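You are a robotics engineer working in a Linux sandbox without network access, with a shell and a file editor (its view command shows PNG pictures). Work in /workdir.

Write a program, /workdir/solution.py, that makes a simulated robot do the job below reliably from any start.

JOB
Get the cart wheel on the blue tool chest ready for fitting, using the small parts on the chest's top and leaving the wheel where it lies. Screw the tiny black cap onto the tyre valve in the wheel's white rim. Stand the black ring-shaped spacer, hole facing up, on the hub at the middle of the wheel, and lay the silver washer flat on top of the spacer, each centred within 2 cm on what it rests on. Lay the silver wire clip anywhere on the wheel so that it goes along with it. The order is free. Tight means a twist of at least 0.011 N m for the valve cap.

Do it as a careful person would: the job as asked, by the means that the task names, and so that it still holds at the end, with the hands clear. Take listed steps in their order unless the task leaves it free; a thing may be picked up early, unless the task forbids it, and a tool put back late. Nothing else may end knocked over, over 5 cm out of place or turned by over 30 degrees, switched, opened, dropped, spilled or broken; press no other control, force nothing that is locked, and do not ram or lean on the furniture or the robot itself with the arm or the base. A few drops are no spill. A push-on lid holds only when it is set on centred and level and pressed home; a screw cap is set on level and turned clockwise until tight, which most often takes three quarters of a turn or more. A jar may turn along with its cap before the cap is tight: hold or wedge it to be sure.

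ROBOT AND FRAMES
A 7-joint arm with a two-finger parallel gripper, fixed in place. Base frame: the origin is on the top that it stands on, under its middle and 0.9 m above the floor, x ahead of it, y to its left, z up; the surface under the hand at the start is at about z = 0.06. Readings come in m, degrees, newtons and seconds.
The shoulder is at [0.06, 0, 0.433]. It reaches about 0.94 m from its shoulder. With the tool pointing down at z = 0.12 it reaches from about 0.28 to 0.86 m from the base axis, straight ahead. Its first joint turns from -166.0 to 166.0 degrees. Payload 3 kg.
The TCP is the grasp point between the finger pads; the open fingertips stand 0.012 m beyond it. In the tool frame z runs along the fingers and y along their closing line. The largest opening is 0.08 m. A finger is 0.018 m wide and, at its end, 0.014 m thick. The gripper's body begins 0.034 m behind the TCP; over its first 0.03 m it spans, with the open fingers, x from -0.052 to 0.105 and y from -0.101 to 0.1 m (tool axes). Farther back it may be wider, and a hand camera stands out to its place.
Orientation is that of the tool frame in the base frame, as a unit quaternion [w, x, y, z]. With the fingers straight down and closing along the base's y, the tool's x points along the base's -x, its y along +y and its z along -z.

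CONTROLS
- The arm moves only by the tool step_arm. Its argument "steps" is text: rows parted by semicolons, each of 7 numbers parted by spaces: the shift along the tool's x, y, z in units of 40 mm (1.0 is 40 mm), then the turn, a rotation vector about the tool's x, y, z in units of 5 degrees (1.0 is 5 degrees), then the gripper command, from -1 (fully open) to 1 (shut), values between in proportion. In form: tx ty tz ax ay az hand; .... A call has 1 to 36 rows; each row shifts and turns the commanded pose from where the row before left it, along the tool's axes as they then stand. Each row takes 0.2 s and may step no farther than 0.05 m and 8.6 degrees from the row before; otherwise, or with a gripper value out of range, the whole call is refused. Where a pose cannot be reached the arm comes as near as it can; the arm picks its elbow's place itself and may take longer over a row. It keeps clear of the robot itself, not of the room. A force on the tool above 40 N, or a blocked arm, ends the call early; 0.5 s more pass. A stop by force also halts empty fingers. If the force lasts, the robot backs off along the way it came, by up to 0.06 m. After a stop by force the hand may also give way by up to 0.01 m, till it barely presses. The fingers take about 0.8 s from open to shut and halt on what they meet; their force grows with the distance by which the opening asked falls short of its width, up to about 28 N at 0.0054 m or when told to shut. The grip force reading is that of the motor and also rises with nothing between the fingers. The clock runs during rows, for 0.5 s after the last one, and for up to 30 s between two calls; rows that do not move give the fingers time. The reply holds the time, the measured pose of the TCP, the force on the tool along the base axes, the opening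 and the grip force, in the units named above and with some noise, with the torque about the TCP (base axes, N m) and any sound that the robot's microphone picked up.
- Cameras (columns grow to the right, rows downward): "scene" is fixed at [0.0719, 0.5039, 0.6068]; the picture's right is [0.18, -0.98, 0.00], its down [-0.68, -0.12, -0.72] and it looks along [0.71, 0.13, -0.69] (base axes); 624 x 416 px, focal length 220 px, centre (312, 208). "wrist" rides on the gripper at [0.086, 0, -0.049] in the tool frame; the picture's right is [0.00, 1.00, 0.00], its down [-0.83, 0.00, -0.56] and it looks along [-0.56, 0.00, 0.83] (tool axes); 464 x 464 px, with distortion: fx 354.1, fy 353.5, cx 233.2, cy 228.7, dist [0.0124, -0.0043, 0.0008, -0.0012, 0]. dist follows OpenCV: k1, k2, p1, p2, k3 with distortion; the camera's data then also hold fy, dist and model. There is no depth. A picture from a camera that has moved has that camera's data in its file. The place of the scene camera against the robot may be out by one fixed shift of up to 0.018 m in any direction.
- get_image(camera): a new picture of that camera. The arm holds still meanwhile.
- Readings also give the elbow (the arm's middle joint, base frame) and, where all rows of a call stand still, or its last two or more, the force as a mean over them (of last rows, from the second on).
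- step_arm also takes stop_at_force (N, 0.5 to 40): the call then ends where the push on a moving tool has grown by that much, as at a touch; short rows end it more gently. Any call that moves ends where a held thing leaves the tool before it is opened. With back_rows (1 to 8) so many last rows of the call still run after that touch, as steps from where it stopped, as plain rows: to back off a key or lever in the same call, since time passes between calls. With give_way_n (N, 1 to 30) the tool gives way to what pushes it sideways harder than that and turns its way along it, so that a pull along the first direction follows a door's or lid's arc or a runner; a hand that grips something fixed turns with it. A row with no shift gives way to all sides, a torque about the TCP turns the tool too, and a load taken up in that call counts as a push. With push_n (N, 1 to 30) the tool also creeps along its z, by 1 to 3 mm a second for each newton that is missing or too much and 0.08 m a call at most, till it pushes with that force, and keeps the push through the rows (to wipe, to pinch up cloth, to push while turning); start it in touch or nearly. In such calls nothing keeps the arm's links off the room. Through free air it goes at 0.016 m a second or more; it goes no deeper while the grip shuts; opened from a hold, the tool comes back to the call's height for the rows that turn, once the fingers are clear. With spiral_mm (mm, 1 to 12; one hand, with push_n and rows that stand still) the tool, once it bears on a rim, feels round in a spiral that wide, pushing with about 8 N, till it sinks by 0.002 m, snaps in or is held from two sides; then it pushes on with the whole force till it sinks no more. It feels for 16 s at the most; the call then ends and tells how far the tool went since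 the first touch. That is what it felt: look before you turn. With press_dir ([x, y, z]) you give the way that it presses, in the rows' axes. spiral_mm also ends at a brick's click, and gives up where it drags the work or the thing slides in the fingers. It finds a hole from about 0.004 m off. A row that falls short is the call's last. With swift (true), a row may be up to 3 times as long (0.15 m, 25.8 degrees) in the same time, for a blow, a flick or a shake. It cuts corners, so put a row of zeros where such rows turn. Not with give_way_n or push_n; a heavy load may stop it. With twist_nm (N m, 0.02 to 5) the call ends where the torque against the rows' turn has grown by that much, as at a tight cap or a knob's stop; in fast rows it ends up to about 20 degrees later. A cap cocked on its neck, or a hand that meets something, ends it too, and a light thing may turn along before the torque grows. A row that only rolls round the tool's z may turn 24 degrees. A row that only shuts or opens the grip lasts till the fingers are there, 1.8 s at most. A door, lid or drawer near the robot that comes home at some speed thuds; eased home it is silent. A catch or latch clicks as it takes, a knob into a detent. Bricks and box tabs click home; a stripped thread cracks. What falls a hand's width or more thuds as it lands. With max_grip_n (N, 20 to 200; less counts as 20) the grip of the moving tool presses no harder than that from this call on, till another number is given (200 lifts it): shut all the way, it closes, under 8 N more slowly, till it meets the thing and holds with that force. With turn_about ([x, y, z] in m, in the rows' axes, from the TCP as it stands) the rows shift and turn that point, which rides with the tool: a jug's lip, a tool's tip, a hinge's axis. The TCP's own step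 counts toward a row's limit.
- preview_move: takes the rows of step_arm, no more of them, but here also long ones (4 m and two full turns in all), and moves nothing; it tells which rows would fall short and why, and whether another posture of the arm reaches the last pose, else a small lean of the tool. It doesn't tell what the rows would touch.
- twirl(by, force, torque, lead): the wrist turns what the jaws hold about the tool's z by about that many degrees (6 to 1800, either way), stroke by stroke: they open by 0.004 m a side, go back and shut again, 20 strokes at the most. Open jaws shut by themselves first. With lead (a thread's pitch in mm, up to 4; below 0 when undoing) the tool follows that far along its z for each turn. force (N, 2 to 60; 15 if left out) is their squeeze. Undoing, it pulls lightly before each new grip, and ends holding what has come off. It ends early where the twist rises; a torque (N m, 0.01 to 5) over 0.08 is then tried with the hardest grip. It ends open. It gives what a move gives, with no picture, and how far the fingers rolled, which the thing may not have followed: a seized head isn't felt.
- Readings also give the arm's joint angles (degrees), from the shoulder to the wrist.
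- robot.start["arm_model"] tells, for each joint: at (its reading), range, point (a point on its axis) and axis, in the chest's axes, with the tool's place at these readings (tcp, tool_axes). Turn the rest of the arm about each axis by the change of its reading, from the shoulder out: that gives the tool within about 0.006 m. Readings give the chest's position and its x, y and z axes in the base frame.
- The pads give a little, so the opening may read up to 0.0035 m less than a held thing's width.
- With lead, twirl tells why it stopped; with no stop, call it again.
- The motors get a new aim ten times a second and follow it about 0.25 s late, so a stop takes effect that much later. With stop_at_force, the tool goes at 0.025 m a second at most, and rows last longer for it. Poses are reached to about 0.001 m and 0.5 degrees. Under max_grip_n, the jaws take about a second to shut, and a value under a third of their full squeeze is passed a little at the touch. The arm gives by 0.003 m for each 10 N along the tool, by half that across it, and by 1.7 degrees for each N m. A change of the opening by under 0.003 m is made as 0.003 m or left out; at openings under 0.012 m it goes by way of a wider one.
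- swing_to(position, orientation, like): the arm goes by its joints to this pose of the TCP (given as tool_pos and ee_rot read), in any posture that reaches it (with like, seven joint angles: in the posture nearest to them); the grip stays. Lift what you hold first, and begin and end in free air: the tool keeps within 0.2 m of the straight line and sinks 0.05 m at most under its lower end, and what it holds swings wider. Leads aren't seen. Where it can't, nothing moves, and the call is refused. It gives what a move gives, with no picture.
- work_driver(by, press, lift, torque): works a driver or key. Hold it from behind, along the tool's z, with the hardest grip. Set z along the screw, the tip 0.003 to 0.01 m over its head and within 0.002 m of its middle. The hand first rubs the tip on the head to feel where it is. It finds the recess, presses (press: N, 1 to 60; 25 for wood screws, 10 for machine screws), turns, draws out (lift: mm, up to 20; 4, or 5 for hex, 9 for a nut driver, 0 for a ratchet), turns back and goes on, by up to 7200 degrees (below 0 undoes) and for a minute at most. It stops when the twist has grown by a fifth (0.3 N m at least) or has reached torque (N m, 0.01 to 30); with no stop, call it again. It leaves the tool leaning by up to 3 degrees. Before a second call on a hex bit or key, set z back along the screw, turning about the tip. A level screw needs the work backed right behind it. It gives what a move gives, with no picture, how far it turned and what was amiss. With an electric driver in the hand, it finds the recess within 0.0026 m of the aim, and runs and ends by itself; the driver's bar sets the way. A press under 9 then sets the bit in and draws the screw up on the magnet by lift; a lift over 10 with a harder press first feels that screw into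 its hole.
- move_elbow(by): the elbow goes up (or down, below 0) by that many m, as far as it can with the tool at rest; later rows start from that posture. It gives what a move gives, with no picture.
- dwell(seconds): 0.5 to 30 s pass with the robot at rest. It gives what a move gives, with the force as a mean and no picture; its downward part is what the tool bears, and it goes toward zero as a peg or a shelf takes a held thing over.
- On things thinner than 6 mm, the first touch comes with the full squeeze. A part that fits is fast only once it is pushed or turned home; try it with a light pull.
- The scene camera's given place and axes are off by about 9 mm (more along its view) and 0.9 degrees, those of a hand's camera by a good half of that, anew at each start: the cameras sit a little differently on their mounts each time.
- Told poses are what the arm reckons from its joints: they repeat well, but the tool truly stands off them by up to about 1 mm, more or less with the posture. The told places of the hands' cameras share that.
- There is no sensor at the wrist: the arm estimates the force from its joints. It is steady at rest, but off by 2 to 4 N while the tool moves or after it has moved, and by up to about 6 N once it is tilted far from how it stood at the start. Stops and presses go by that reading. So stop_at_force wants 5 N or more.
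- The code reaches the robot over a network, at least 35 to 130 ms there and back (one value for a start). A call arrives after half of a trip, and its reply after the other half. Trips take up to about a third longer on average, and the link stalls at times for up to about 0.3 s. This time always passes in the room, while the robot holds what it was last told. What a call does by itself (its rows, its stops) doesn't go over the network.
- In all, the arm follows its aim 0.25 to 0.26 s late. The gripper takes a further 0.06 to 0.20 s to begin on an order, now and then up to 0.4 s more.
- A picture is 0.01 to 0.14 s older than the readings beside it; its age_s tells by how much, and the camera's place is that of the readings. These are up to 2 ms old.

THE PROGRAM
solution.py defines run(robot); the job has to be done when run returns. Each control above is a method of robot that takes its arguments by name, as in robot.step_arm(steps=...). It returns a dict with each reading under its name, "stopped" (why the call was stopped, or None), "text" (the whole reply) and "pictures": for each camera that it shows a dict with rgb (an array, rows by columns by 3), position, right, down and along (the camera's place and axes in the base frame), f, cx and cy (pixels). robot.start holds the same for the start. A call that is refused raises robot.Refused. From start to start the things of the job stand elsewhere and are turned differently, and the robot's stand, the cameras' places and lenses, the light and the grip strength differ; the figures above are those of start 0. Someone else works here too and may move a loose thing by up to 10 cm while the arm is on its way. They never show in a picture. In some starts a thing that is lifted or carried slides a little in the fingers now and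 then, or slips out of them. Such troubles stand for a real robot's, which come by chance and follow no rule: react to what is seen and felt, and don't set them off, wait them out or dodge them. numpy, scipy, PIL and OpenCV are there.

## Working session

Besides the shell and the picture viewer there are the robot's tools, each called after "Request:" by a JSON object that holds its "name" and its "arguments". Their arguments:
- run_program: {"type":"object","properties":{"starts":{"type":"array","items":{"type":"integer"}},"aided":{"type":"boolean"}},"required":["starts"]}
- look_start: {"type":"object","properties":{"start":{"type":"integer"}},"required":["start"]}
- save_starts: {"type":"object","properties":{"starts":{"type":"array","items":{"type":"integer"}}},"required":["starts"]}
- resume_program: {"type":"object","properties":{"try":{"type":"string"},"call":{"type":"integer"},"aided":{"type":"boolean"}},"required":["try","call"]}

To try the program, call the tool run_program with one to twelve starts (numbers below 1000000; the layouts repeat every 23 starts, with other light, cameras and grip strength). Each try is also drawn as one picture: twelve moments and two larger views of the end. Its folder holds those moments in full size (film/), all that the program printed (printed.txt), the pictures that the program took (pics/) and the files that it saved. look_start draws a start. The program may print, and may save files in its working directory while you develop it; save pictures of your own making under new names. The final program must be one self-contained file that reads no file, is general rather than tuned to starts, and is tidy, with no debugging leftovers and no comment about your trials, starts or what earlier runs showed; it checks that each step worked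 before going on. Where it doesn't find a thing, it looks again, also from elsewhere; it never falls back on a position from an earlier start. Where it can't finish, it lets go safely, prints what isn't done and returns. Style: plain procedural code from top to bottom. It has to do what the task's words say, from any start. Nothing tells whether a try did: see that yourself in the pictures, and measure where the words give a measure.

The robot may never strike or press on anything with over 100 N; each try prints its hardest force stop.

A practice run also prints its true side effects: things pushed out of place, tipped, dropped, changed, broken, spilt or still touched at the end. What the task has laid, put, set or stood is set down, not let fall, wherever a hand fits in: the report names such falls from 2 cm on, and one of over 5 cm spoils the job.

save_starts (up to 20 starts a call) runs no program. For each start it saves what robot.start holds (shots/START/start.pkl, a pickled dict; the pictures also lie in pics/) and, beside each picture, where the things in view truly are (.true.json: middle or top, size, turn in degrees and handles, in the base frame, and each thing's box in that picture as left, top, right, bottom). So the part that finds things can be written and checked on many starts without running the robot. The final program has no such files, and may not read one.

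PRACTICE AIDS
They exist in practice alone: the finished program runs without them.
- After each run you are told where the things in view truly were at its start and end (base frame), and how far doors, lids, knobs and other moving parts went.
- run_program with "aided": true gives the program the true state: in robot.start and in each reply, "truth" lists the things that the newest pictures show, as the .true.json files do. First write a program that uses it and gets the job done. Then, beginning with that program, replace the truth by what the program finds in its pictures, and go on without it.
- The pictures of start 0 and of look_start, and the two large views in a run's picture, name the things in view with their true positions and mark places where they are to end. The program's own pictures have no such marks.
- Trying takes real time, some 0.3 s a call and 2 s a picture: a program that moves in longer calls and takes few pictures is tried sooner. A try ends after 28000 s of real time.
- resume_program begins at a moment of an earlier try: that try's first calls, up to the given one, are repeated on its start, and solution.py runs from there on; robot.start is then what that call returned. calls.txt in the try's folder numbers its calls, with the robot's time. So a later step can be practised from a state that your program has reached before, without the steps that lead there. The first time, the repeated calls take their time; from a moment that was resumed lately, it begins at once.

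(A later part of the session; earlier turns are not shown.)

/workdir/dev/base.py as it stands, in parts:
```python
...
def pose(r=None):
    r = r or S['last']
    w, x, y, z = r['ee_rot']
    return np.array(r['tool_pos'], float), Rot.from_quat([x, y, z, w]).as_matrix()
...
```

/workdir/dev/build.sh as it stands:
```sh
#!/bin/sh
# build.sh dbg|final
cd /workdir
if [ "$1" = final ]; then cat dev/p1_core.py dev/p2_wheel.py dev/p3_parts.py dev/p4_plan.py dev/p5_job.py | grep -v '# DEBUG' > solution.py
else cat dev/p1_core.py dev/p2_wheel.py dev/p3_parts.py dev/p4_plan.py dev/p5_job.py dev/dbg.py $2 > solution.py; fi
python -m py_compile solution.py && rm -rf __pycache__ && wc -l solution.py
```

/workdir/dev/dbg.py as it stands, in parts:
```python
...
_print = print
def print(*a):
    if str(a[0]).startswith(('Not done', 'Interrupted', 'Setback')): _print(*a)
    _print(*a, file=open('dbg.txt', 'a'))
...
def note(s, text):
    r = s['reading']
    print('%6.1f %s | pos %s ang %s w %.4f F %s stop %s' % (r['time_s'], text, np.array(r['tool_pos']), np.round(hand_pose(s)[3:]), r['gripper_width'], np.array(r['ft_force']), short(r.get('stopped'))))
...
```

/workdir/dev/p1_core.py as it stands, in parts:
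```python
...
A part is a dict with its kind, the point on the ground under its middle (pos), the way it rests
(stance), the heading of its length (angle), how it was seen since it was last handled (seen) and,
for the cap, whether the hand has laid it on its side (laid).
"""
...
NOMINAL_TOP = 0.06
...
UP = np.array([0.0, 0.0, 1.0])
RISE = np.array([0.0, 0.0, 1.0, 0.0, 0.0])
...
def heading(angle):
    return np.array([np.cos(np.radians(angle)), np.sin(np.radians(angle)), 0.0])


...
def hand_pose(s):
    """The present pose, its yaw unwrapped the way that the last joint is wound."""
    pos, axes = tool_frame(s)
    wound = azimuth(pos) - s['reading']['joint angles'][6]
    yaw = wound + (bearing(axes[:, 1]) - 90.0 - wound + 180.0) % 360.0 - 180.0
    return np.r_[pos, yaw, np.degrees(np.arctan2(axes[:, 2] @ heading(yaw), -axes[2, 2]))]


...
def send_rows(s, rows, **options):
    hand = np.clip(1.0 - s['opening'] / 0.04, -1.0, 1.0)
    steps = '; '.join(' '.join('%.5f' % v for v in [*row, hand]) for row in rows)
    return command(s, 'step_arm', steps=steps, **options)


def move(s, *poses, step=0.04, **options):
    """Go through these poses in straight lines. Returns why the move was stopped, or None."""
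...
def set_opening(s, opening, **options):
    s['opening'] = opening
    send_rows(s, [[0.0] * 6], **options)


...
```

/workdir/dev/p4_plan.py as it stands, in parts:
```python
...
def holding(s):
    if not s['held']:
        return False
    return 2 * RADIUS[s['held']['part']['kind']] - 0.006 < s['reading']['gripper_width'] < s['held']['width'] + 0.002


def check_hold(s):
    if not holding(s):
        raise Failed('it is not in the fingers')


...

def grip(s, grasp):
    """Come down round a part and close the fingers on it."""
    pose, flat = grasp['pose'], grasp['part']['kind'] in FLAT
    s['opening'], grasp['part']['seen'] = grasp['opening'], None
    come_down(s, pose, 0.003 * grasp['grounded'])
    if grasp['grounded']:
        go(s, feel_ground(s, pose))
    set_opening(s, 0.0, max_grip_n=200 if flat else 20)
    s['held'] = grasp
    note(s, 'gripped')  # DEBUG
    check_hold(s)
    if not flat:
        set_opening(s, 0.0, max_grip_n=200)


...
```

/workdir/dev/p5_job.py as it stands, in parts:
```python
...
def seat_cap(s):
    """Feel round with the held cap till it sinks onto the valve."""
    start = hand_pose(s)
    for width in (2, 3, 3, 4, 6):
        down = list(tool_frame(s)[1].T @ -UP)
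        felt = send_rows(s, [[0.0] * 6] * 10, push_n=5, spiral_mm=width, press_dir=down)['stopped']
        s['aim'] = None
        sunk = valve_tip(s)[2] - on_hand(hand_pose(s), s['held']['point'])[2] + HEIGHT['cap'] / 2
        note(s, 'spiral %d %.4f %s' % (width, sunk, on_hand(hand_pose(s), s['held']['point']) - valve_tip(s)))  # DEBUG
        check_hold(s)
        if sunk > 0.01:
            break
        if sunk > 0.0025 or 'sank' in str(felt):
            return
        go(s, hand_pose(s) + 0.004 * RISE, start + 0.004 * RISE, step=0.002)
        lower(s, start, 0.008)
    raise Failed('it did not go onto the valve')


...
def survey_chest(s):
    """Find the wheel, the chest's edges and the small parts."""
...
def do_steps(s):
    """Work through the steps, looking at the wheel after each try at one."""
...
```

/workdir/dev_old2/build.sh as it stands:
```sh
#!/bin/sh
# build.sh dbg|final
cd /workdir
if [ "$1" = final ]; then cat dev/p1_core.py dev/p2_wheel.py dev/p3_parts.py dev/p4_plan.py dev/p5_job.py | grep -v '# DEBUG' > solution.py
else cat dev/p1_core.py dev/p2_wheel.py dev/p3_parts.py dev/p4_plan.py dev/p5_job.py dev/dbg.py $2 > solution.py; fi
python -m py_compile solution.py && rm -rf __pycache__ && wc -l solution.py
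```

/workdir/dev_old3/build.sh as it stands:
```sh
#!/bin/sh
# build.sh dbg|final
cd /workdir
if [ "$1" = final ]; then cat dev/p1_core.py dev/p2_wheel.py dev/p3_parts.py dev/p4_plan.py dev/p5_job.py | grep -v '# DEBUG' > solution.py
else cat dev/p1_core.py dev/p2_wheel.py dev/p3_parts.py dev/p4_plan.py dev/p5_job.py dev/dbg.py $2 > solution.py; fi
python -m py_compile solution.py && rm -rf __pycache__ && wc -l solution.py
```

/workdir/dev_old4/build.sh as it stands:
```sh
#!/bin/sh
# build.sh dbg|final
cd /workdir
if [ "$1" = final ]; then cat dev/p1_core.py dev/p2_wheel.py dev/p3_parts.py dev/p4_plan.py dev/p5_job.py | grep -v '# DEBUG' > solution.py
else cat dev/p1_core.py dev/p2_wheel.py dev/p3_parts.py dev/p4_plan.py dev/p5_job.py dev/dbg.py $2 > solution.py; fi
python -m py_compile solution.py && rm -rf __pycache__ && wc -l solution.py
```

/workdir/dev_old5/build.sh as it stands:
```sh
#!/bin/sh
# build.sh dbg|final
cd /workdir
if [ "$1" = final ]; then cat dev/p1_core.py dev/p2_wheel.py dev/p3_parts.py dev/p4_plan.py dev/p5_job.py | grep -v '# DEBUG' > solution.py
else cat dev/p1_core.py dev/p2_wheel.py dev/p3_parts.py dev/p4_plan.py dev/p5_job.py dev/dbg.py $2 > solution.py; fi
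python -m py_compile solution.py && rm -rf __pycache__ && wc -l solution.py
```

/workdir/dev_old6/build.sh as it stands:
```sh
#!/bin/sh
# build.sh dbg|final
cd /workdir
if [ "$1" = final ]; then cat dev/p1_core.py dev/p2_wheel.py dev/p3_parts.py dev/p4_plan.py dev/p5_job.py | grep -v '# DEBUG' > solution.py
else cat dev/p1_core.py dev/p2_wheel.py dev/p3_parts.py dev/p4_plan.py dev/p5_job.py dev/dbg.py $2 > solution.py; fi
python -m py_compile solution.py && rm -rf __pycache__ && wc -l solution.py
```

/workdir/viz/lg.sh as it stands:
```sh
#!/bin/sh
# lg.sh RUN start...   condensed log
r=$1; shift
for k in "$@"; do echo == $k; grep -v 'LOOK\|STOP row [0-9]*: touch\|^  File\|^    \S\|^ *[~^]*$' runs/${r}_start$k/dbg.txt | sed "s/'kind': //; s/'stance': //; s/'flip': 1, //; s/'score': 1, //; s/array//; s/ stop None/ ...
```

```bash
cd /workdir && python - <<'E'
p='dev/p4_plan.py'; t=open(p).read()
t=t.replace('''def grip(s, grasp):''','''def topple(s):
    """Nudge over a flat part that may stand on its edge between the fingers, away from the wheel."""
    set_opening(s, 0.01)
    s['held'], pose = None, hand_pose(s) + 0.008 * RISE
    aside = heading(pose[3] + 90)
    aside *= np.sign(aside @ (pose[:3] - s['wheel']))
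    move(s, pose, pose + 0.014 * np.r_[aside, 0.0, 0.0], step=0.003, stop_at_force=6)


def grip(s, grasp):''')
t=t.replace('''    note(s, 'gripped')  # DEBUG
    check_hold(s)
''','''    note(s, 'gripped')  # DEBUG
    if flat and not holding(s):
        topple(s)
    check_hold(s)
''')
open(p,'w').write(t)
p='dev/p5_job.py'; t=open(p).read()
t=t.replace('''        felt = send_rows(s, [[0.0] * 6] * 10, push_n=5, spiral_mm=width, press_dir=down)['stopped']
        s['aim'] = None
''','''        reading = send_rows(s, [[0.0] * 6] * 10, push_n=5, spiral_mm=width, press_dir=down)
        s['aim'] = None
        dropped = -reading.get('the tool went since the first touch', UP)[2]
''')
t=t.replace("        if sunk > 0.0025 or 'sank' in str(felt):","        if max(sunk, dropped) > 0.0025:")
open(p,'w').write(t)
p='dev/p1_core.py'; t=open(p).read()
t=t.replace('''(stance), the heading of its length (angle), how it was seen since it was last handled (seen) and,
for the cap, whether the hand has laid it on its side (laid).''','''(stance), the heading of its length (angle) and how it was seen since it was last handled (seen).
The clip may be turned about its length (roll), and the hand may have laid the cap on its side (laid).''')
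open(p,'w').write(t)
E
sed -n '/^def seat_cap/,/^def screw_cap/p' dev/p5_job.py
cat > dev/x13.py <<'E'

def _run(robot):
    s = {'robot': robot, 'reading': robot.start, 'aim': None, 'opening': 0.08, 'mount': np.zeros(6),
         'top': NOMINAL_TOP, 'parts': {}, 'done': set(), 'trouble': {}, 'blocked': [], 'held': None,
         'before': None, 'capped': False, 'tight': True, 'rolled': 0.0}
    survey_chest(s)
    do_steps(s)
    _print('done', s['done'])
E
sh dev/build.sh dbg dev/x13.py; python - <<'E'
import glob
ns=sorted(int(f.split('/')[-1][:-10]) for f in glob.glob('/workdir/runs/041_start321/pics/*_wrist.png'))[1:]
calls=[l.split() for l in open('/workdir/runs/041_start321/calls.txt') if 'get_image' in l]
print([(n,c[0],c[1]) for n,c in zip(ns,calls) if 200<n<240])
E
```

```text
def seat_cap(s):
    """Feel round with the held cap till it sinks onto the valve."""
    start = hand_pose(s)
    for width in (2, 3, 3, 4, 6):
        down = list(tool_frame(s)[1].T @ -UP)
        reading = send_rows(s, [[0.0] * 6] * 10, push_n=5, spiral_mm=width, press_dir=down)
        s['aim'] = None
        dropped = -reading.get('the tool went since the first touch', UP)[2]
        sunk = valve_tip(s)[2] - on_hand(hand_pose(s), s['held']['point'])[2] + HEIGHT['cap'] / 2
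        note(s, 'spiral %d %.4f %s' % (width, sunk, on_hand(hand_pose(s), s['held']['point']) - valve_tip(s)))  # DEBUG
        check_hold(s)
        if sunk > 0.01:
            break
        if max(sunk, dropped) > 0.0025:
            return
        go(s, hand_pose(s) + 0.004 * RISE, start + 0.004 * RISE, step=0.002)
        lower(s, start, 0.008)
    raise Failed('it did not go onto the valve')


def screw_cap(s):
1494 solution.py
[(201, '173', '471.9'), (203, '175', '473.9'), (206, '177', '478.6'), (208, '179', '483.4'), (210, '181', '488.0'), (226, '196', '522.6'), (228, '198', '526.8'), (230, '200', '531.0'), (233, '202', '535.1'), (236, '205', '545.0'), (238, '207', '547.4')]
```

Request:
{"name": "resume_program", "arguments": {"try": "041_start321", "call": 202, "aided": true}}

```text
start 321: the program ran to its end; ended at 793 s after 121 calls; force stops 0; side effects: none; picture: runs/043_start321/film.png
truly, at the start (base frame, m): cart wheel middle [0.474, 0.318, 0.103], turned 135.0 degrees; wheel spacer middle [0.697, 0.569, 0.071], turned -68.0 degrees; axle washer middle [0.684, 0.51, 0.061], turned 88.0 degrees; axle clip middle [0.707, 0.405, 0.061], turned 135.0 degrees
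truly, at the end (base frame, m): cart wheel middle [0.474, 0.318, 0.103], turned 135.0 degrees; wheel spacer middle [0.474, 0.319, 0.154], turned -72.0 degrees; axle washer middle [0.475, 0.317, 0.166], turned -25.0 degrees; axle clip middle [0.593, 0.345, 0.146], turned 12.0 degrees; valve cap middle [0.437, 0.355, 0.132], turned 135.0 degrees; top tool chest drawer middle [0.467, 0.452, -0.03], slid to 0.0 (shut 0.0, open 0.375); second tool chest drawer middle [0.467, 0.452, -0.126], slid to 0.0 (shut 0.0, open 0.375)
truly, parts that move: top tool chest drawer slides from 0 (shut) to 375 (open) mm: 0 at the start, 0 to 0 on the way, 0 at the end; second tool chest drawer slides from 0 (shut) to 375 (open) mm: 0 at the start, 0 to 0 on the way, 0 at the end; third tool chest drawer slides from 0 (shut) to 375 (open) mm: 0 at the start, 0 to 0 on the way, 0 at the end; fourth tool chest drawer slides from 0 (shut) to 375 (open) mm: 0 at the start, 0 to 0 on the way, 0 at the end
Setback with the clip: it is not in the fingers.
done {'spacer', 'clip', 'washer', 'cap'}
```

```bash
cd /workdir && W=200 sh viz/lg.sh 043 321 | grep -v 'wheel check\|feel'
```

```text
== 321
chest [ 0.5377  0.3818 45.    ]
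SEEN 13 review t=590 spacer[474 319  94]/0/-72 washer[475 317 106]/180/-25 clip[692 367   8]/91/46 cap[437 355  72]/0/135
review {'spacer', 'washer', 'cap'} True spacer 0.51 [0.0013 0.0012 0.    ] washer 0.73 [ 0.001 -0.001  0.022]
changes []
SEEN 23 examine t=630 spacer[474 319  94]/0/-72 washer[475 317 106]/180/-25 clip[692 367   8]/91/46
examined [695. 379.   0.] [('clip', 0.66)] clip upright [695.  370.1   2.5] 225
 666.2 gripped | pos [0.6978 0.3714 0.0742] ang [225.  12.] w 0.0024
 669.5 FAILED clip it is not in the fingers | pos [0.7073 0.3618 0.0816] ang [225.  12.] w 0.0104
Setback with the clip: it is not in the fingers.
SEEN 27 review t=678 spacer[474 319  94]/0/-72 washer[475 317 106]/180/-25 clip[698 362   1]/90/138 cap[437 355  72]/0/135
review {'spacer', 'washer', 'cap'} True spacer 0.51 [-0.0002 -0.0017  0.    ] washer 0.72 [ 0.001 -0.001  0.022]
SEEN 32 examine t=702 spacer[474 319  94]/0/-72 washer[475 317 106]/180/-25 clip[698 362   1]/90/138
SEEN 35 examine t=716 spacer[474 319  94]/0/-72 washer[475 317 106]/180/-25 clip[698 362   1]/90/138
examined [688. 352.   0.] [('clip', 0.76)] clip upright [701.7 363.3   2.5] 227
 738.0 gripped | pos [0.704  0.3654 0.0741] ang [227.  12.] w 0.0114
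 745.3 touch -0.0011 | pos [0.5929 0.338  0.1592] ang [101.  12.] w 0.0115 stop row 6: touch
SEEN 37 examine t=753 spacer[474 319  94]/0/-72 washer[475 317 106]/180/-25 clip[593 345  86]/90/12 cap[437 355  72]/0/135
SEEN 39 examine t=761 spacer[474 319  94]/0/-72 washer[475 317 106]/180/-25 clip[593 345  86]/90/12
examined [592. 341.  85.] [('clip', 0.64)] clip upright [592.3 341.3  87.5] 102
SEEN 41 review t=780 spacer[474 319  94]/0/-72 washer[475 317 106]/180/-25 clip[593 345  86]/90/12 cap[437 355  72]/0/135
review {'spacer', 'clip', 'washer', 'cap'} True spacer 0.52 [0.0013 0.0012 0.    ] washer 0.73 [ 0.0012 -0.0012  0.022 ]
```

```bash
cd /workdir && sh dev/build.sh dbg
```

```text
1486 solution.py
```

Request:
{"name": "run_program", "arguments": {"starts": [317,321,323,324,325,326,327,328,329,330,331,332], "aided": true}}

```text
start 317: the program ran to its end; ended at 409 s after 154 calls; force stops 0; side effects: none; picture: runs/044_start317/film.png
truly, at the start (base frame, m): cart wheel middle [0.447, -0.016, 0.103], turned 96.0 degrees; wheel spacer middle [0.782, 0.003, 0.071], turned -145.0 degrees; axle washer middle [0.708, -0.029, 0.061], turned -44.0 degrees
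truly, at the end (base frame, m): cart wheel middle [0.447, -0.016, 0.103], turned 96.0 degrees; wheel spacer middle [0.447, -0.015, 0.154], turned -145.0 degrees; axle washer middle [0.449, -0.015, 0.166], turned -44.0 degrees; axle clip middle [0.554, -0.074, 0.146], turned -27.0 degrees; valve cap middle [0.441, 0.036, 0.132], turned 90.0 degrees; top tool chest drawer middle [0.6, 0.04, -0.03], slid to 0.0 (shut 0.0, open 0.375); second tool chest drawer middle [0.6, 0.04, -0.126], slid to 0.0 (shut 0.0, open 0.375)
truly, parts that move: top tool chest drawer slides from 0 (shut) to 375 (open) mm: 0 at the start, 0 to 0 on the way, 0 at the end; second tool chest drawer slides from 0 (shut) to 375 (open) mm: 0 at the start, 0 to 0 on the way, 0 at the end; third tool chest drawer slides from 0 (shut) to 375 (open) mm: 0 at the start, 0 to 0 on the way, 0 at the end; fourth tool chest drawer slides from 0 (shut) to 375 (open) mm: 0 at the start, 0 to 0 on the way, 0 at the end

start 321: the program ran to its end; ended at 392 s after 147 calls; force stops 0; side effects: none; picture: runs/044_start321/film.png
truly, at the start (base frame, m): cart wheel middle [0.474, 0.318, 0.103], turned 135.0 degrees; wheel spacer middle [0.697, 0.569, 0.071], turned -68.0 degrees; axle washer middle [0.684, 0.51, 0.061], turned 88.0 degrees; axle clip middle [0.707, 0.405, 0.061], turned 135.0 degrees
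truly, at the end (base frame, m): cart wheel middle [0.473, 0.318, 0.103], turned 135.0 degrees; wheel spacer middle [0.475, 0.319, 0.154], turned -71.0 degrees; axle washer middle [0.475, 0.319, 0.166], turned 107.0 degrees; axle clip middle [0.59, 0.357, 0.146], turned 20.0 degrees; valve cap middle [0.437, 0.355, 0.132], turned 135.0 degrees; top tool chest drawer middle [0.467, 0.452, -0.03], slid to 0.0 (shut 0.0, open 0.375); second tool chest drawer middle [0.467, 0.452, -0.126], slid to 0.0 (shut 0.0, open 0.375)
truly, parts that move: top tool chest drawer slides from 0 (shut) to 375 (open) mm: 0 at the start, 0 to 0 on the way, 0 at the end; second tool chest drawer slides from 0 (shut) to 375 (open) mm: 0 at the start, 0 to 0 on the way, 0 at the end; third tool chest drawer slides from 0 (shut) to 375 (open) mm: 0 at the start, 0 to 0 on the way, 0 at the end; fourth tool chest drawer slides from 0 (shut) to 375 (open) mm: 0 at the start, 0 to 0 on the way, 0 at the end

start 323: the program ran to its end; ended at 557 s after 215 calls; force stops 1, the hardest at 40 N; side effects: none; picture: runs/044_start323/film.png
truly, at the start (base frame, m): cart wheel middle [0.486, -0.048, 0.103], turned -7.0 degrees; wheel spacer middle [0.842, 0.04, 0.071], turned 118.0 degrees; axle washer middle [0.841, -0.089, 0.061], turned -155.0 degrees; axle clip middle [0.736, -0.213, 0.061], turned 90.0 degrees
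truly, at the end (base frame, m): cart wheel middle [0.486, -0.048, 0.103], turned -7.0 degrees; wheel spacer middle [0.487, -0.049, 0.154], turned 116.0 degrees; axle washer middle [0.488, -0.05, 0.166], turned -164.0 degrees; axle clip middle [0.584, -0.12, 0.146], turned -34.0 degrees; valve cap middle [0.538, -0.054, 0.132], turned 66.0 degrees; top tool chest drawer middle [0.6, -0.01, -0.03], slid to 0.0 (shut 0.0, open 0.375); second tool chest drawer middle [0.6, -0.01, -0.126], slid to 0.0 (shut 0.0, open 0.375)
truly, parts that move: top tool chest drawer slides from 0 (shut) to 375 (open) mm: 0 at the start, 0 to 0 on the way, 0 at the end; second tool chest drawer slides from 0 (shut) to 375 (open) mm: 0 at the start, 0 to 0 on the way, 0 at the end; third tool chest drawer slides from 0 (shut) to 375 (open) mm: 0 at the start, 0 to 0 on the way, 0 at the end; fourth tool chest drawer slides from 0 (shut) to 375 (open) mm: 0 at the start, 0 to 0 on the way, 0 at the end
Setback with the spacer: it is not in the fingers.
Setback with the washer: a move was stopped in row 4: the held thing left the tool.

start 324: the program ran to its end; ended at 460 s after 171 calls; force stops 0; side effects: none; picture: runs/044_start324/film.png
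truly, at the start (base frame, m): cart wheel middle [0.438, 0.354, 0.103], turned 135.0 degrees; wheel spacer middle [0.523, 0.711, 0.071], turned 43.0 degrees; axle washer middle [0.677, 0.591, 0.061], turned 53.0 degrees; axle clip middle [0.671, 0.441, 0.061], turned 135.0 degrees; valve cap middle [0.474, 0.601, 0.066], turned 135.0 degrees
truly, at the end (base frame, m): cart wheel middle [0.438, 0.354, 0.103], turned 135.0 degrees; wheel spacer middle [0.439, 0.353, 0.154], turned 42.0 degrees; axle washer middle [0.44, 0.353, 0.166], turned 52.0 degrees; axle clip middle [0.554, 0.392, 0.146], turned 20.0 degrees; valve cap middle [0.402, 0.39, 0.132], turned 135.0 degrees; top tool chest drawer middle [0.432, 0.488, -0.03], slid to 0.0 (shut 0.0, open 0.375)
truly, parts that move: top tool chest drawer slides from 0 (shut) to 375 (open) mm: 0 at the start, 0 to 0 on the way, 0 at the end

start 325: the program ran to its end; ended at 470 s after 187 calls; force stops 0; side effects: none; picture: runs/044_start325/film.png
truly, at the start (base frame, m): cart wheel middle [0.422, 0.308, 0.103], turned 108.0 degrees; wheel spacer middle [0.62, 0.558, 0.071], turned 144.0 degrees; axle washer middle [0.69, 0.41, 0.061], turned 146.0 degrees; axle clip middle [0.671, 0.441, 0.061], turned 135.0 degrees; top tool chest drawer middle [0.432, 0.488, -0.03], slid to 0.0 (shut 0.0, open 0.375)
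truly, at the end (base frame, m): cart wheel middle [0.422, 0.307, 0.103], turned 108.0 degrees; wheel spacer middle [0.423, 0.307, 0.154], turned 145.0 degrees; axle washer middle [0.425, 0.309, 0.166], turned 135.0 degrees; axle clip middle [0.531, 0.361, 0.146], turned 28.0 degrees; valve cap middle [0.406, 0.357, 0.132], turned 135.0 degrees; top tool chest drawer middle [0.432, 0.488, -0.03], slid to 0.0 (shut 0.0, open 0.375); second tool chest drawer middle [0.432, 0.488, -0.126], slid to 0.0 (shut 0.0, open 0.375)
truly, parts that move: top tool chest drawer slides from 0 (shut) to 375 (open) mm: 0 at the start, 0 to 0 on the way, 0 at the end; second tool chest drawer slides from 0 (shut) to 375 (open) mm: 0 at the start, 0 to 0 on the way, 0 at the end; third tool chest drawer slides from 0 (shut) to 375 (open) mm: 0 at the start, 0 to 0 on the way, 0 at the end; fourth tool chest drawer slides from 0 (shut) to 375 (open) mm: 0 at the start, 0 to 0 on the way, 0 at the end
Setback with the washer: it is not in the fingers.

start 326: the program ran to its end; ended at 522 s after 187 calls; force stops 0; side effects: none; picture: runs/044_start326/film.png
truly, at the start (base frame, m): cart wheel middle [0.455, 0.207, 0.103], turned 70.0 degrees; wheel spacer middle [0.765, 0.256, 0.071], turned -48.0 degrees; axle washer middle [0.799, 0.146, 0.061], turned -7.0 degrees; axle clip middle [0.736, 0.037, 0.061], turned 90.0 degrees
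truly, at the end (base frame, m): cart wheel middle [0.455, 0.207, 0.103], turned 70.0 degrees; wheel spacer middle [0.455, 0.207, 0.154], turned -48.0 degrees; axle washer middle [0.457, 0.208, 0.166], turned -6.0 degrees; axle clip middle [0.557, 0.142, 0.146], turned -32.0 degrees; valve cap middle [0.473, 0.256, 0.132], turned 84.0 degrees; top tool chest drawer middle [0.6, 0.24, -0.03], slid to 0.0 (shut 0.0, open 0.375); second tool chest drawer middle [0.6, 0.24, -0.126], slid to 0.0 (shut 0.0, open 0.375)
truly, parts that move: top tool chest drawer slides from 0 (shut) to 375 (open) mm: 0 at the start, 0 to 0 on the way, 0 at the end; second tool chest drawer slides from 0 (shut) to 375 (open) mm: 0 at the start, 0 to 0 on the way, 0 at the end; third tool chest drawer slides from 0 (shut) to 375 (open) mm: 0 at the start, 0 to 0 on the way, 0 at the end; fourth tool chest drawer slides from 0 (shut) to 375 (open) mm: 0 at the start, 0 to 0 on the way, 0 at the end
Setback with the washer: it is not in the fingers.

start 327: the program ran to its end; ended at 424 s after 151 calls; force stops 0; side effects: none; picture: runs/044_start327/film.png
truly, at the start (base frame, m): cart wheel middle [0.436, 0.327, 0.103], turned 140.0 degrees; wheel spacer middle [0.542, 0.548, 0.071], turned -33.0 degrees; axle washer middle [0.651, 0.561, 0.061], turned 41.0 degrees; axle clip middle [0.742, 0.441, 0.061], turned 135.0 degrees
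truly, at the end (base frame, m): cart wheel middle [0.436, 0.327, 0.103], turned 140.0 degrees; wheel spacer middle [0.435, 0.327, 0.154], turned -32.0 degrees; axle washer middle [0.435, 0.328, 0.166], turned 19.0 degrees; axle clip middle [0.552, 0.365, 0.146], turned 20.0 degrees; valve cap middle [0.396, 0.361, 0.132], turned 134.0 degrees; top tool chest drawer middle [0.502, 0.488, -0.03], slid to 0.0 (shut 0.0, open 0.375); second tool chest drawer middle [0.502, 0.488, -0.126], slid to 0.0 (shut 0.0, open 0.375)
truly, parts that move: top tool chest drawer slides from 0 (shut) to 375 (open) mm: 0 at the start, 0 to 0 on the way, 0 at the end; second tool chest drawer slides from 0 (shut) to 375 (open) mm: 0 at the start, 0 to 0 on the way, 0 at the end; third tool chest drawer slides from 0 (shut) to 375 (open) mm: 0 at the start, 0 to 0 on the way, 0 at the end; fourth tool chest drawer slides from 0 (shut) to 375 (open) mm: 0 at the start, 0 to 0 on the way, 0 at the end

start 328: the program ran to its end; ended at 433 s after 146 calls; force stops 0; side effects: none; picture: runs/044_start328/film.png
truly, at the start (base frame, m): cart wheel middle [0.405, 0.313, 0.103], turned -24.0 degrees; wheel spacer middle [0.568, 0.562, 0.071], turned -101.0 degrees; axle washer middle [0.628, 0.478, 0.061], turned 15.0 degrees; axle clip middle [0.707, 0.405, 0.061], turned 135.0 degrees; valve cap middle [0.509, 0.566, 0.066], turned 135.0 degrees; top tool chest drawer middle [0.467, 0.452, -0.03], slid to 0.0 (shut 0.0, open 0.375)
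truly, at the end (base frame, m): cart wheel middle [0.405, 0.313, 0.103], turned -24.0 degrees; wheel spacer middle [0.404, 0.314, 0.154], turned -102.0 degrees; axle washer middle [0.405, 0.315, 0.166], turned 19.0 degrees; axle clip middle [0.523, 0.343, 0.146], turned 17.0 degrees; valve cap middle [0.453, 0.292, 0.132], turned 113.0 degrees; top tool chest drawer middle [0.467, 0.452, -0.03], slid to 0.0 (shut 0.0, open 0.375); second tool chest drawer middle [0.467, 0.452, -0.126], slid to 0.0 (shut 0.0, open 0.375)
truly, parts that move: top tool chest drawer slides from 0 (shut) to 375 (open) mm: 0 at the start, 0 to 0 on the way, 0 at the end; second tool chest drawer slides from 0 (shut) to 375 (open) mm: 0 at the start, 0 to 0 on the way, 0 at the end; third tool chest drawer slides from 0 (shut) to 375 (open) mm: 0 at the start, 0 to 0 on the way, 0 at the end; fourth tool chest drawer slides from 0 (shut) to 375 (open) mm: 0 at the start, 0 to 0 on the way, 0 at the end

start 329: the program ran to its end; ended at 461 s after 167 calls; force stops 0; side effects: none; picture: runs/044_start329/film.png
truly, at the start (base frame, m): cart wheel middle [0.513, 0.288, 0.103], turned 47.0 degrees; wheel spacer middle [0.537, 0.55, 0.071], turned -46.0 degrees; axle washer middle [0.671, 0.576, 0.061], turned 37.0 degrees; axle clip middle [0.707, 0.405, 0.061], turned 135.0 degrees; valve cap middle [0.509, 0.566, 0.066], turned 135.0 degrees
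truly, at the end (base frame, m): cart wheel middle [0.513, 0.288, 0.103], turned 47.0 degrees; wheel spacer middle [0.513, 0.288, 0.154], turned -46.0 degrees; axle washer middle [0.514, 0.288, 0.166], turned 27.0 degrees; axle clip middle [0.62, 0.346, 0.146], turned 31.0 degrees; valve cap middle [0.549, 0.326, 0.132], turned 149.0 degrees; top tool chest drawer middle [0.467, 0.452, -0.03], slid to 0.0 (shut 0.0, open 0.375); second tool chest drawer middle [0.467, 0.452, -0.126], slid to 0.0 (shut 0.0, open 0.375)
truly, parts that move: top tool chest drawer slides from 0 (shut) to 375 (open) mm: 0 at the start, 0 to 0 on the way, 0 at the end; second tool chest drawer slides from 0 (shut) to 375 (open) mm: 0 at the start, 0 to 0 on the way, 0 at the end; third tool chest drawer slides from 0 (shut) to 375 (open) mm: 0 at the start, 0 to 0 on the way, 0 at the end; fourth tool chest drawer slides from 0 (shut) to 375 (open) mm: 0 at the start, 0 to 0 on the way, 0 at the end

start 330: the program ran to its end; ended at 501 s after 179 calls; force stops 0; side effects: none; picture: runs/044_start330/film.png
truly, at the start (base frame, m): cart wheel middle [0.452, 0.213, 0.103], turned 32.0 degrees; wheel spacer middle [0.611, 0.516, 0.071], turned -64.0 degrees; axle washer middle [0.672, 0.436, 0.061], turned 68.0 degrees; axle clip middle [0.707, 0.405, 0.061], turned 135.0 degrees
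truly, at the end (base frame, m): cart wheel middle [0.452, 0.213, 0.103], turned 31.0 degrees; wheel spacer middle [0.452, 0.213, 0.154], turned -65.0 degrees; axle washer middle [0.453, 0.214, 0.166], turned 62.0 degrees; axle clip middle [0.552, 0.283, 0.146], turned 37.0 degrees; valve cap middle [0.496, 0.24, 0.132], turned 134.0 degrees; top tool chest drawer middle [0.467, 0.452, -0.03], slid to 0.0 (shut 0.0, open 0.375)
truly, parts that move: top tool chest drawer slides from 0 (shut) to 375 (open) mm: 0 at the start, 0 to 0 on the way, 0 at the end; second tool chest drawer slides from 0 (shut) to 375 (open) mm: 0 at the start, 0 to 0 on the way, 0 at the end; third tool chest drawer slides from 0 (shut) to 375 (open) mm: 0 at the start, 0 to 0 on the way, 0 at the end; fourth tool chest drawer slides from 0 (shut) to 375 (open) mm: 0 at the start, 0 to 0 on the way, 0 at the end
Setback with the spacer: it is not in the fingers.

start 331: the program ran to its end; ended at 552 s after 207 calls; force stops 0; side effects: none; picture: runs/044_start331/film.png
truly, at the start (base frame, m): cart wheel middle [0.45, 0.26, 0.103], turned -88.0 degrees; wheel spacer middle [0.514, 0.612, 0.071], turned 166.0 degrees; axle washer middle [0.588, 0.507, 0.061], turned -27.0 degrees; axle clip middle [0.707, 0.405, 0.061], turned 135.0 degrees; valve cap middle [0.509, 0.566, 0.066], turned 135.0 degrees
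truly, at the end (base frame, m): cart wheel middle [0.449, 0.26, 0.103], turned -88.0 degrees; wheel spacer middle [0.449, 0.26, 0.154], turned 164.0 degrees; axle washer middle [0.45, 0.261, 0.166], turned 9.0 degrees; axle clip middle [0.558, 0.317, 0.146], turned 29.0 degrees; valve cap middle [0.451, 0.208, 0.132], turned 93.0 degrees; top tool chest drawer middle [0.467, 0.452, -0.03], slid to 0.0 (shut 0.0, open 0.375); second tool chest drawer middle [0.467, 0.452, -0.126], slid to 0.0 (shut 0.0, open 0.375)
truly, parts that move: top tool chest drawer slides from 0 (shut) to 375 (open) mm: 0 at the start, 0 to 0 on the way, 0 at the end; second tool chest drawer slides from 0 (shut) to 375 (open) mm: 0 at the start, 0 to 0 on the way, 0 at the end; third tool chest drawer slides from 0 (shut) to 375 (open) mm: 0 at the start, 0 to 0 on the way, 0 at the end; fourth tool chest drawer slides from 0 (shut) to 375 (open) mm: 0 at the start, 0 to 0 on the way, 0 at the end
Setback with the washer: a move was stopped in row 11: the held thing left the tool.

start 332: the program ran to its end; ended at 500 s after 181 calls; force stops 0; side effects: none; picture: runs/044_start332/film.png
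truly, at the start (base frame, m): cart wheel middle [0.519, -0.082, 0.103], turned -2.0 degrees; wheel spacer middle [0.839, 0.033, 0.071], turned 166.0 degrees; axle washer middle [0.808, -0.081, 0.061], turned -24.0 degrees; axle clip middle [0.736, -0.213, 0.061], turned 90.0 degrees; top tool chest drawer middle [0.6, -0.01, -0.03], slid to 0.0 (shut 0.0, open 0.375); second tool chest drawer middle [0.6, -0.01, -0.126], slid to 0.0 (shut 0.0, open 0.375)
truly, at the end (base frame, m): cart wheel middle [0.519, -0.082, 0.103], turned -2.0 degrees; wheel spacer middle [0.518, -0.081, 0.154], turned 165.0 degrees; axle washer middle [0.52, -0.081, 0.166], turned -28.0 degrees; axle clip middle [0.62, -0.149, 0.146], turned -32.0 degrees; valve cap middle [0.571, -0.084, 0.132], turned 70.0 degrees; top tool chest drawer middle [0.6, -0.01, -0.03], slid to 0.0 (shut 0.0, open 0.375); second tool chest drawer middle [0.6, -0.01, -0.126], slid to 0.0 (shut 0.0, open 0.375)
truly, parts that move: top tool chest drawer slides from 0 (shut) to 375 (open) mm: 0 at the start, 0 to 0 on the way, 0 at the end; second tool chest drawer slides from 0 (shut) to 375 (open) mm: 0 at the start, 0 to 0 on the way, 0 at the end; third tool chest drawer slides from 0 (shut) to 375 (open) mm: 0 at the start, 0 to 0 on the way, 0 at the end; fourth tool chest drawer slides from 0 (shut) to 375 (open) mm: 0 at the start, 0 to 0 on the way, 0 at the end
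Setback with the washer: a move was stopped in row 5: the held thing left the tool.
```

```bash
cd /workdir && sh dev/build.sh final && wc -l solution.py && awk 'length>120' solution.py; grep -n 'DEBUG\|open(\|truth\|note(' solution.py; sh viz/lg.sh 044 323 | head -80
```

```text
1422 solution.py
1422 solution.py
== 323
chest [ 0.6004 -0.108  -1.    ]
SEEN 13 review t=53 spacer[842  40  11]/0/118
wheel check 384 384
review set() False spacer 0.14 [0.0068 0.0013 0.    ] washer 0.20 [ 0.0142 -0.0005  0.022 ]
  85.7 gripped | pos [0.71   0.0404 0.0747] ang [183.   0.] w 0.0097
wheel check 51 51
  91.8 touch 0.0001 | pos [ 0.5384 -0.0546  0.1476] ang [183.   0.] w 0.0088 stop row 5: touch
  100.5 step_arm STOP row 10: the force on the tool passed its limit at 40 N (the readings a {'the tool went since the first touch': [-0.0014, 0.0002,
 100.5 spiral 2 0.0048 [-0.001   0.0009  0.0012] | pos [ 0.537  -0.0543  0.1427] ang [184.   0.] w 0.0082 stop row 10: the force on the tool passed it
 130.9 twirl 360.0 | pos [ 0.538  -0.0544  0.1437] ang [ 5. -0.] w 0.0152
 178.6 twirl 360.0 | pos [ 0.5377 -0.0544  0.1439] ang [4. 0.] w 0.0152
  217.1 twirl STOP the twist at the wrist rose to the torque asked for {'fingers rolled': 333.0}
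 217.1 twirl 333.0 | pos [ 0.5378 -0.054   0.1449] ang [-56.  -0.] w 0.0152 stop the twist at the wrist rose to the torque asked for
  229.3 twirl STOP the twist at the wrist rose to the torque asked for {'fingers rolled': 2.0}
 229.3 twirl 2.0 | pos [ 0.5382 -0.055   0.1447] ang [-59.  -0.] w 0.0154 stop the twist at the wrist rose to the torque asked for
SEEN 19 review t=239 spacer[842  40  11]/0/118 cap[538 -54  72]/0/66
wheel check 384 384
review {'cap'} True spacer 0.13 [0.0072 0.0005 0.    ] washer 0.20 [ 0.0162 -0.001   0.022 ]
 270.9 gripped | pos [0.8428 0.0401 0.0744] ang [183.  -0.] w 0.0000
 270.9 FAILED spacer it is not in the fingers | pos [0.8428 0.0401 0.0744] ang [183.  -0.] w 0.0000
Setback with the spacer: it is not in the fingers.
SEEN 24 review t=279 spacer[764  74  11]/0/118 cap[538 -54  72]/0/66
wheel check 384 384
review {'cap'} True spacer 0.13 [0.0073 0.0033 0.    ] washer 0.20 [ 0.0143 -0.0023  0.022 ]
SEEN 29 examine t=308 spacer[764  74  11]/0/118
SEEN 31 examine t=317 spacer[764  74  11]/0/118
examined [756.  83.   0.] [('washer', 0.13), ('clip', 0.29), ('spacer', 0.69)] spacer upright [764.2  74.3  11.5] -7.0
 341.9 gripped | pos [0.7623 0.0745 0.0748] ang [136.   0.] w 0.0227
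wheel check 40 46
 348.8 touch -0.0000 | pos [ 0.4865 -0.0485  0.157 ] ang [136.   0.] w 0.0226 stop row 6: touch
SEEN 34 review t=354 spacer[487 -49  94]/0/116 cap[538 -54  72]/0/66
wheel check 384 384
review {'cap', 'spacer'} True spacer 0.69 [ 0.001  -0.0015  0.    ] washer 0.40 [0.     0.0005 0.022 ]
feel 0.0 0.0006 0.6
feel 0.0015 -0.0001 3.9
 388.9 gripped | pos [ 0.8409 -0.0897  0.0732] ang [173.  -2.] w 0.0266
  390.3 step_arm STOP row 4: the held thing left the tool {}
 390.3 FAILED washer a move was stopped in row 4: the held thing left the tool | pos [ 0.7747 -0.0823  0.1114] ang [173.  -2.] w 0.0000 stop row 4: th
Setback with the washer: a move was stopped in row 4: the held thing left the tool.
SEEN 39 review t=397 spacer[487 -49  94]/0/116 cap[538 -54  72]/0/66
wheel check 384 384
review {'cap', 'spacer'} True spacer 0.69 [ 0.001  -0.0015  0.    ] washer 0.40 [0.0008 0.0008 0.022 ]
SEEN 44 examine t=426 spacer[487 -49  94]/0/116 washer[827 -86   1]/0/-166 clip[ 736 -213    1]/90/90
SEEN 47 examine t=440 spacer[487 -49  94]/0/116 washer[827 -86   1]/0/-166 clip[ 736 -213    1]/90/90
examined [826. -86.   0.] [('washer', 0.88), ('clip', 0.21)] washer upright [827.2 -86.    1.5] -7.0
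feel 0.0 -0.0001 0.9
feel 0.0015 -0.0002 3.1
 460.2 gripped | pos [ 0.8268 -0.086   0.0728] ang [173.   0.] w 0.0268
wheel check 75 75
slid 0.00021991014896086033 0.0002768384481679275 0.352688856722964
 466.9 touch -0.0000 | pos [ 0.4881 -0.0494  0.177 ] ang [174.   0.] w 0.0268 stop row 5: touch
SEEN 49 review t=471 spacer[487 -49  94]/0/116 washer[488 -50 106]/0/-164 cap[538 -54  72]/0/66
wheel check 384 384
review {'washer', 'cap', 'spacer'} True spacer 0.56 [ 0.0005 -0.0018  0.    ] washer 0.71 [ 0.002 -0.002  0.022]
feel 0.0 0.0006 0.2
feel 0.0015 -0.0 3.6
 503.9 gripped | pos [ 0.733  -0.2153  0.0731] ang [179.  -0.] w 0.0116
wheel check 31 31
 510.9 touch -0.0002 | pos [ 0.5868 -0.115   0.1578] ang [56.  0.] w 0.0115 stop row 6: touch
SEEN 55 examine t=518 spacer[487 -49  94]/0/116 washer[488 -50 106]/0/-164 clip[ 584 -120   86]/90/-34 cap[538 -54  72]/0/66
examined [ 587. -115.   86.] [('clip', 0.73)] clip upright [ 585.1 -116.    86.8] 235
SEEN 59 review t=545 spacer[487 -49  94]/0/116 washer[488 -50 106]/0/-164 clip[ 584 -120   86]/90/-34 cap[538 -54  72]/0/66
wheel check 384 384
review {'washer', 'clip', 'cap', 'spacer'} True spacer 0.56 [ 0.0005 -0.0015  0.    ] washer 0.70 [ 0.0018 -0.0018  0.022 ]
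```

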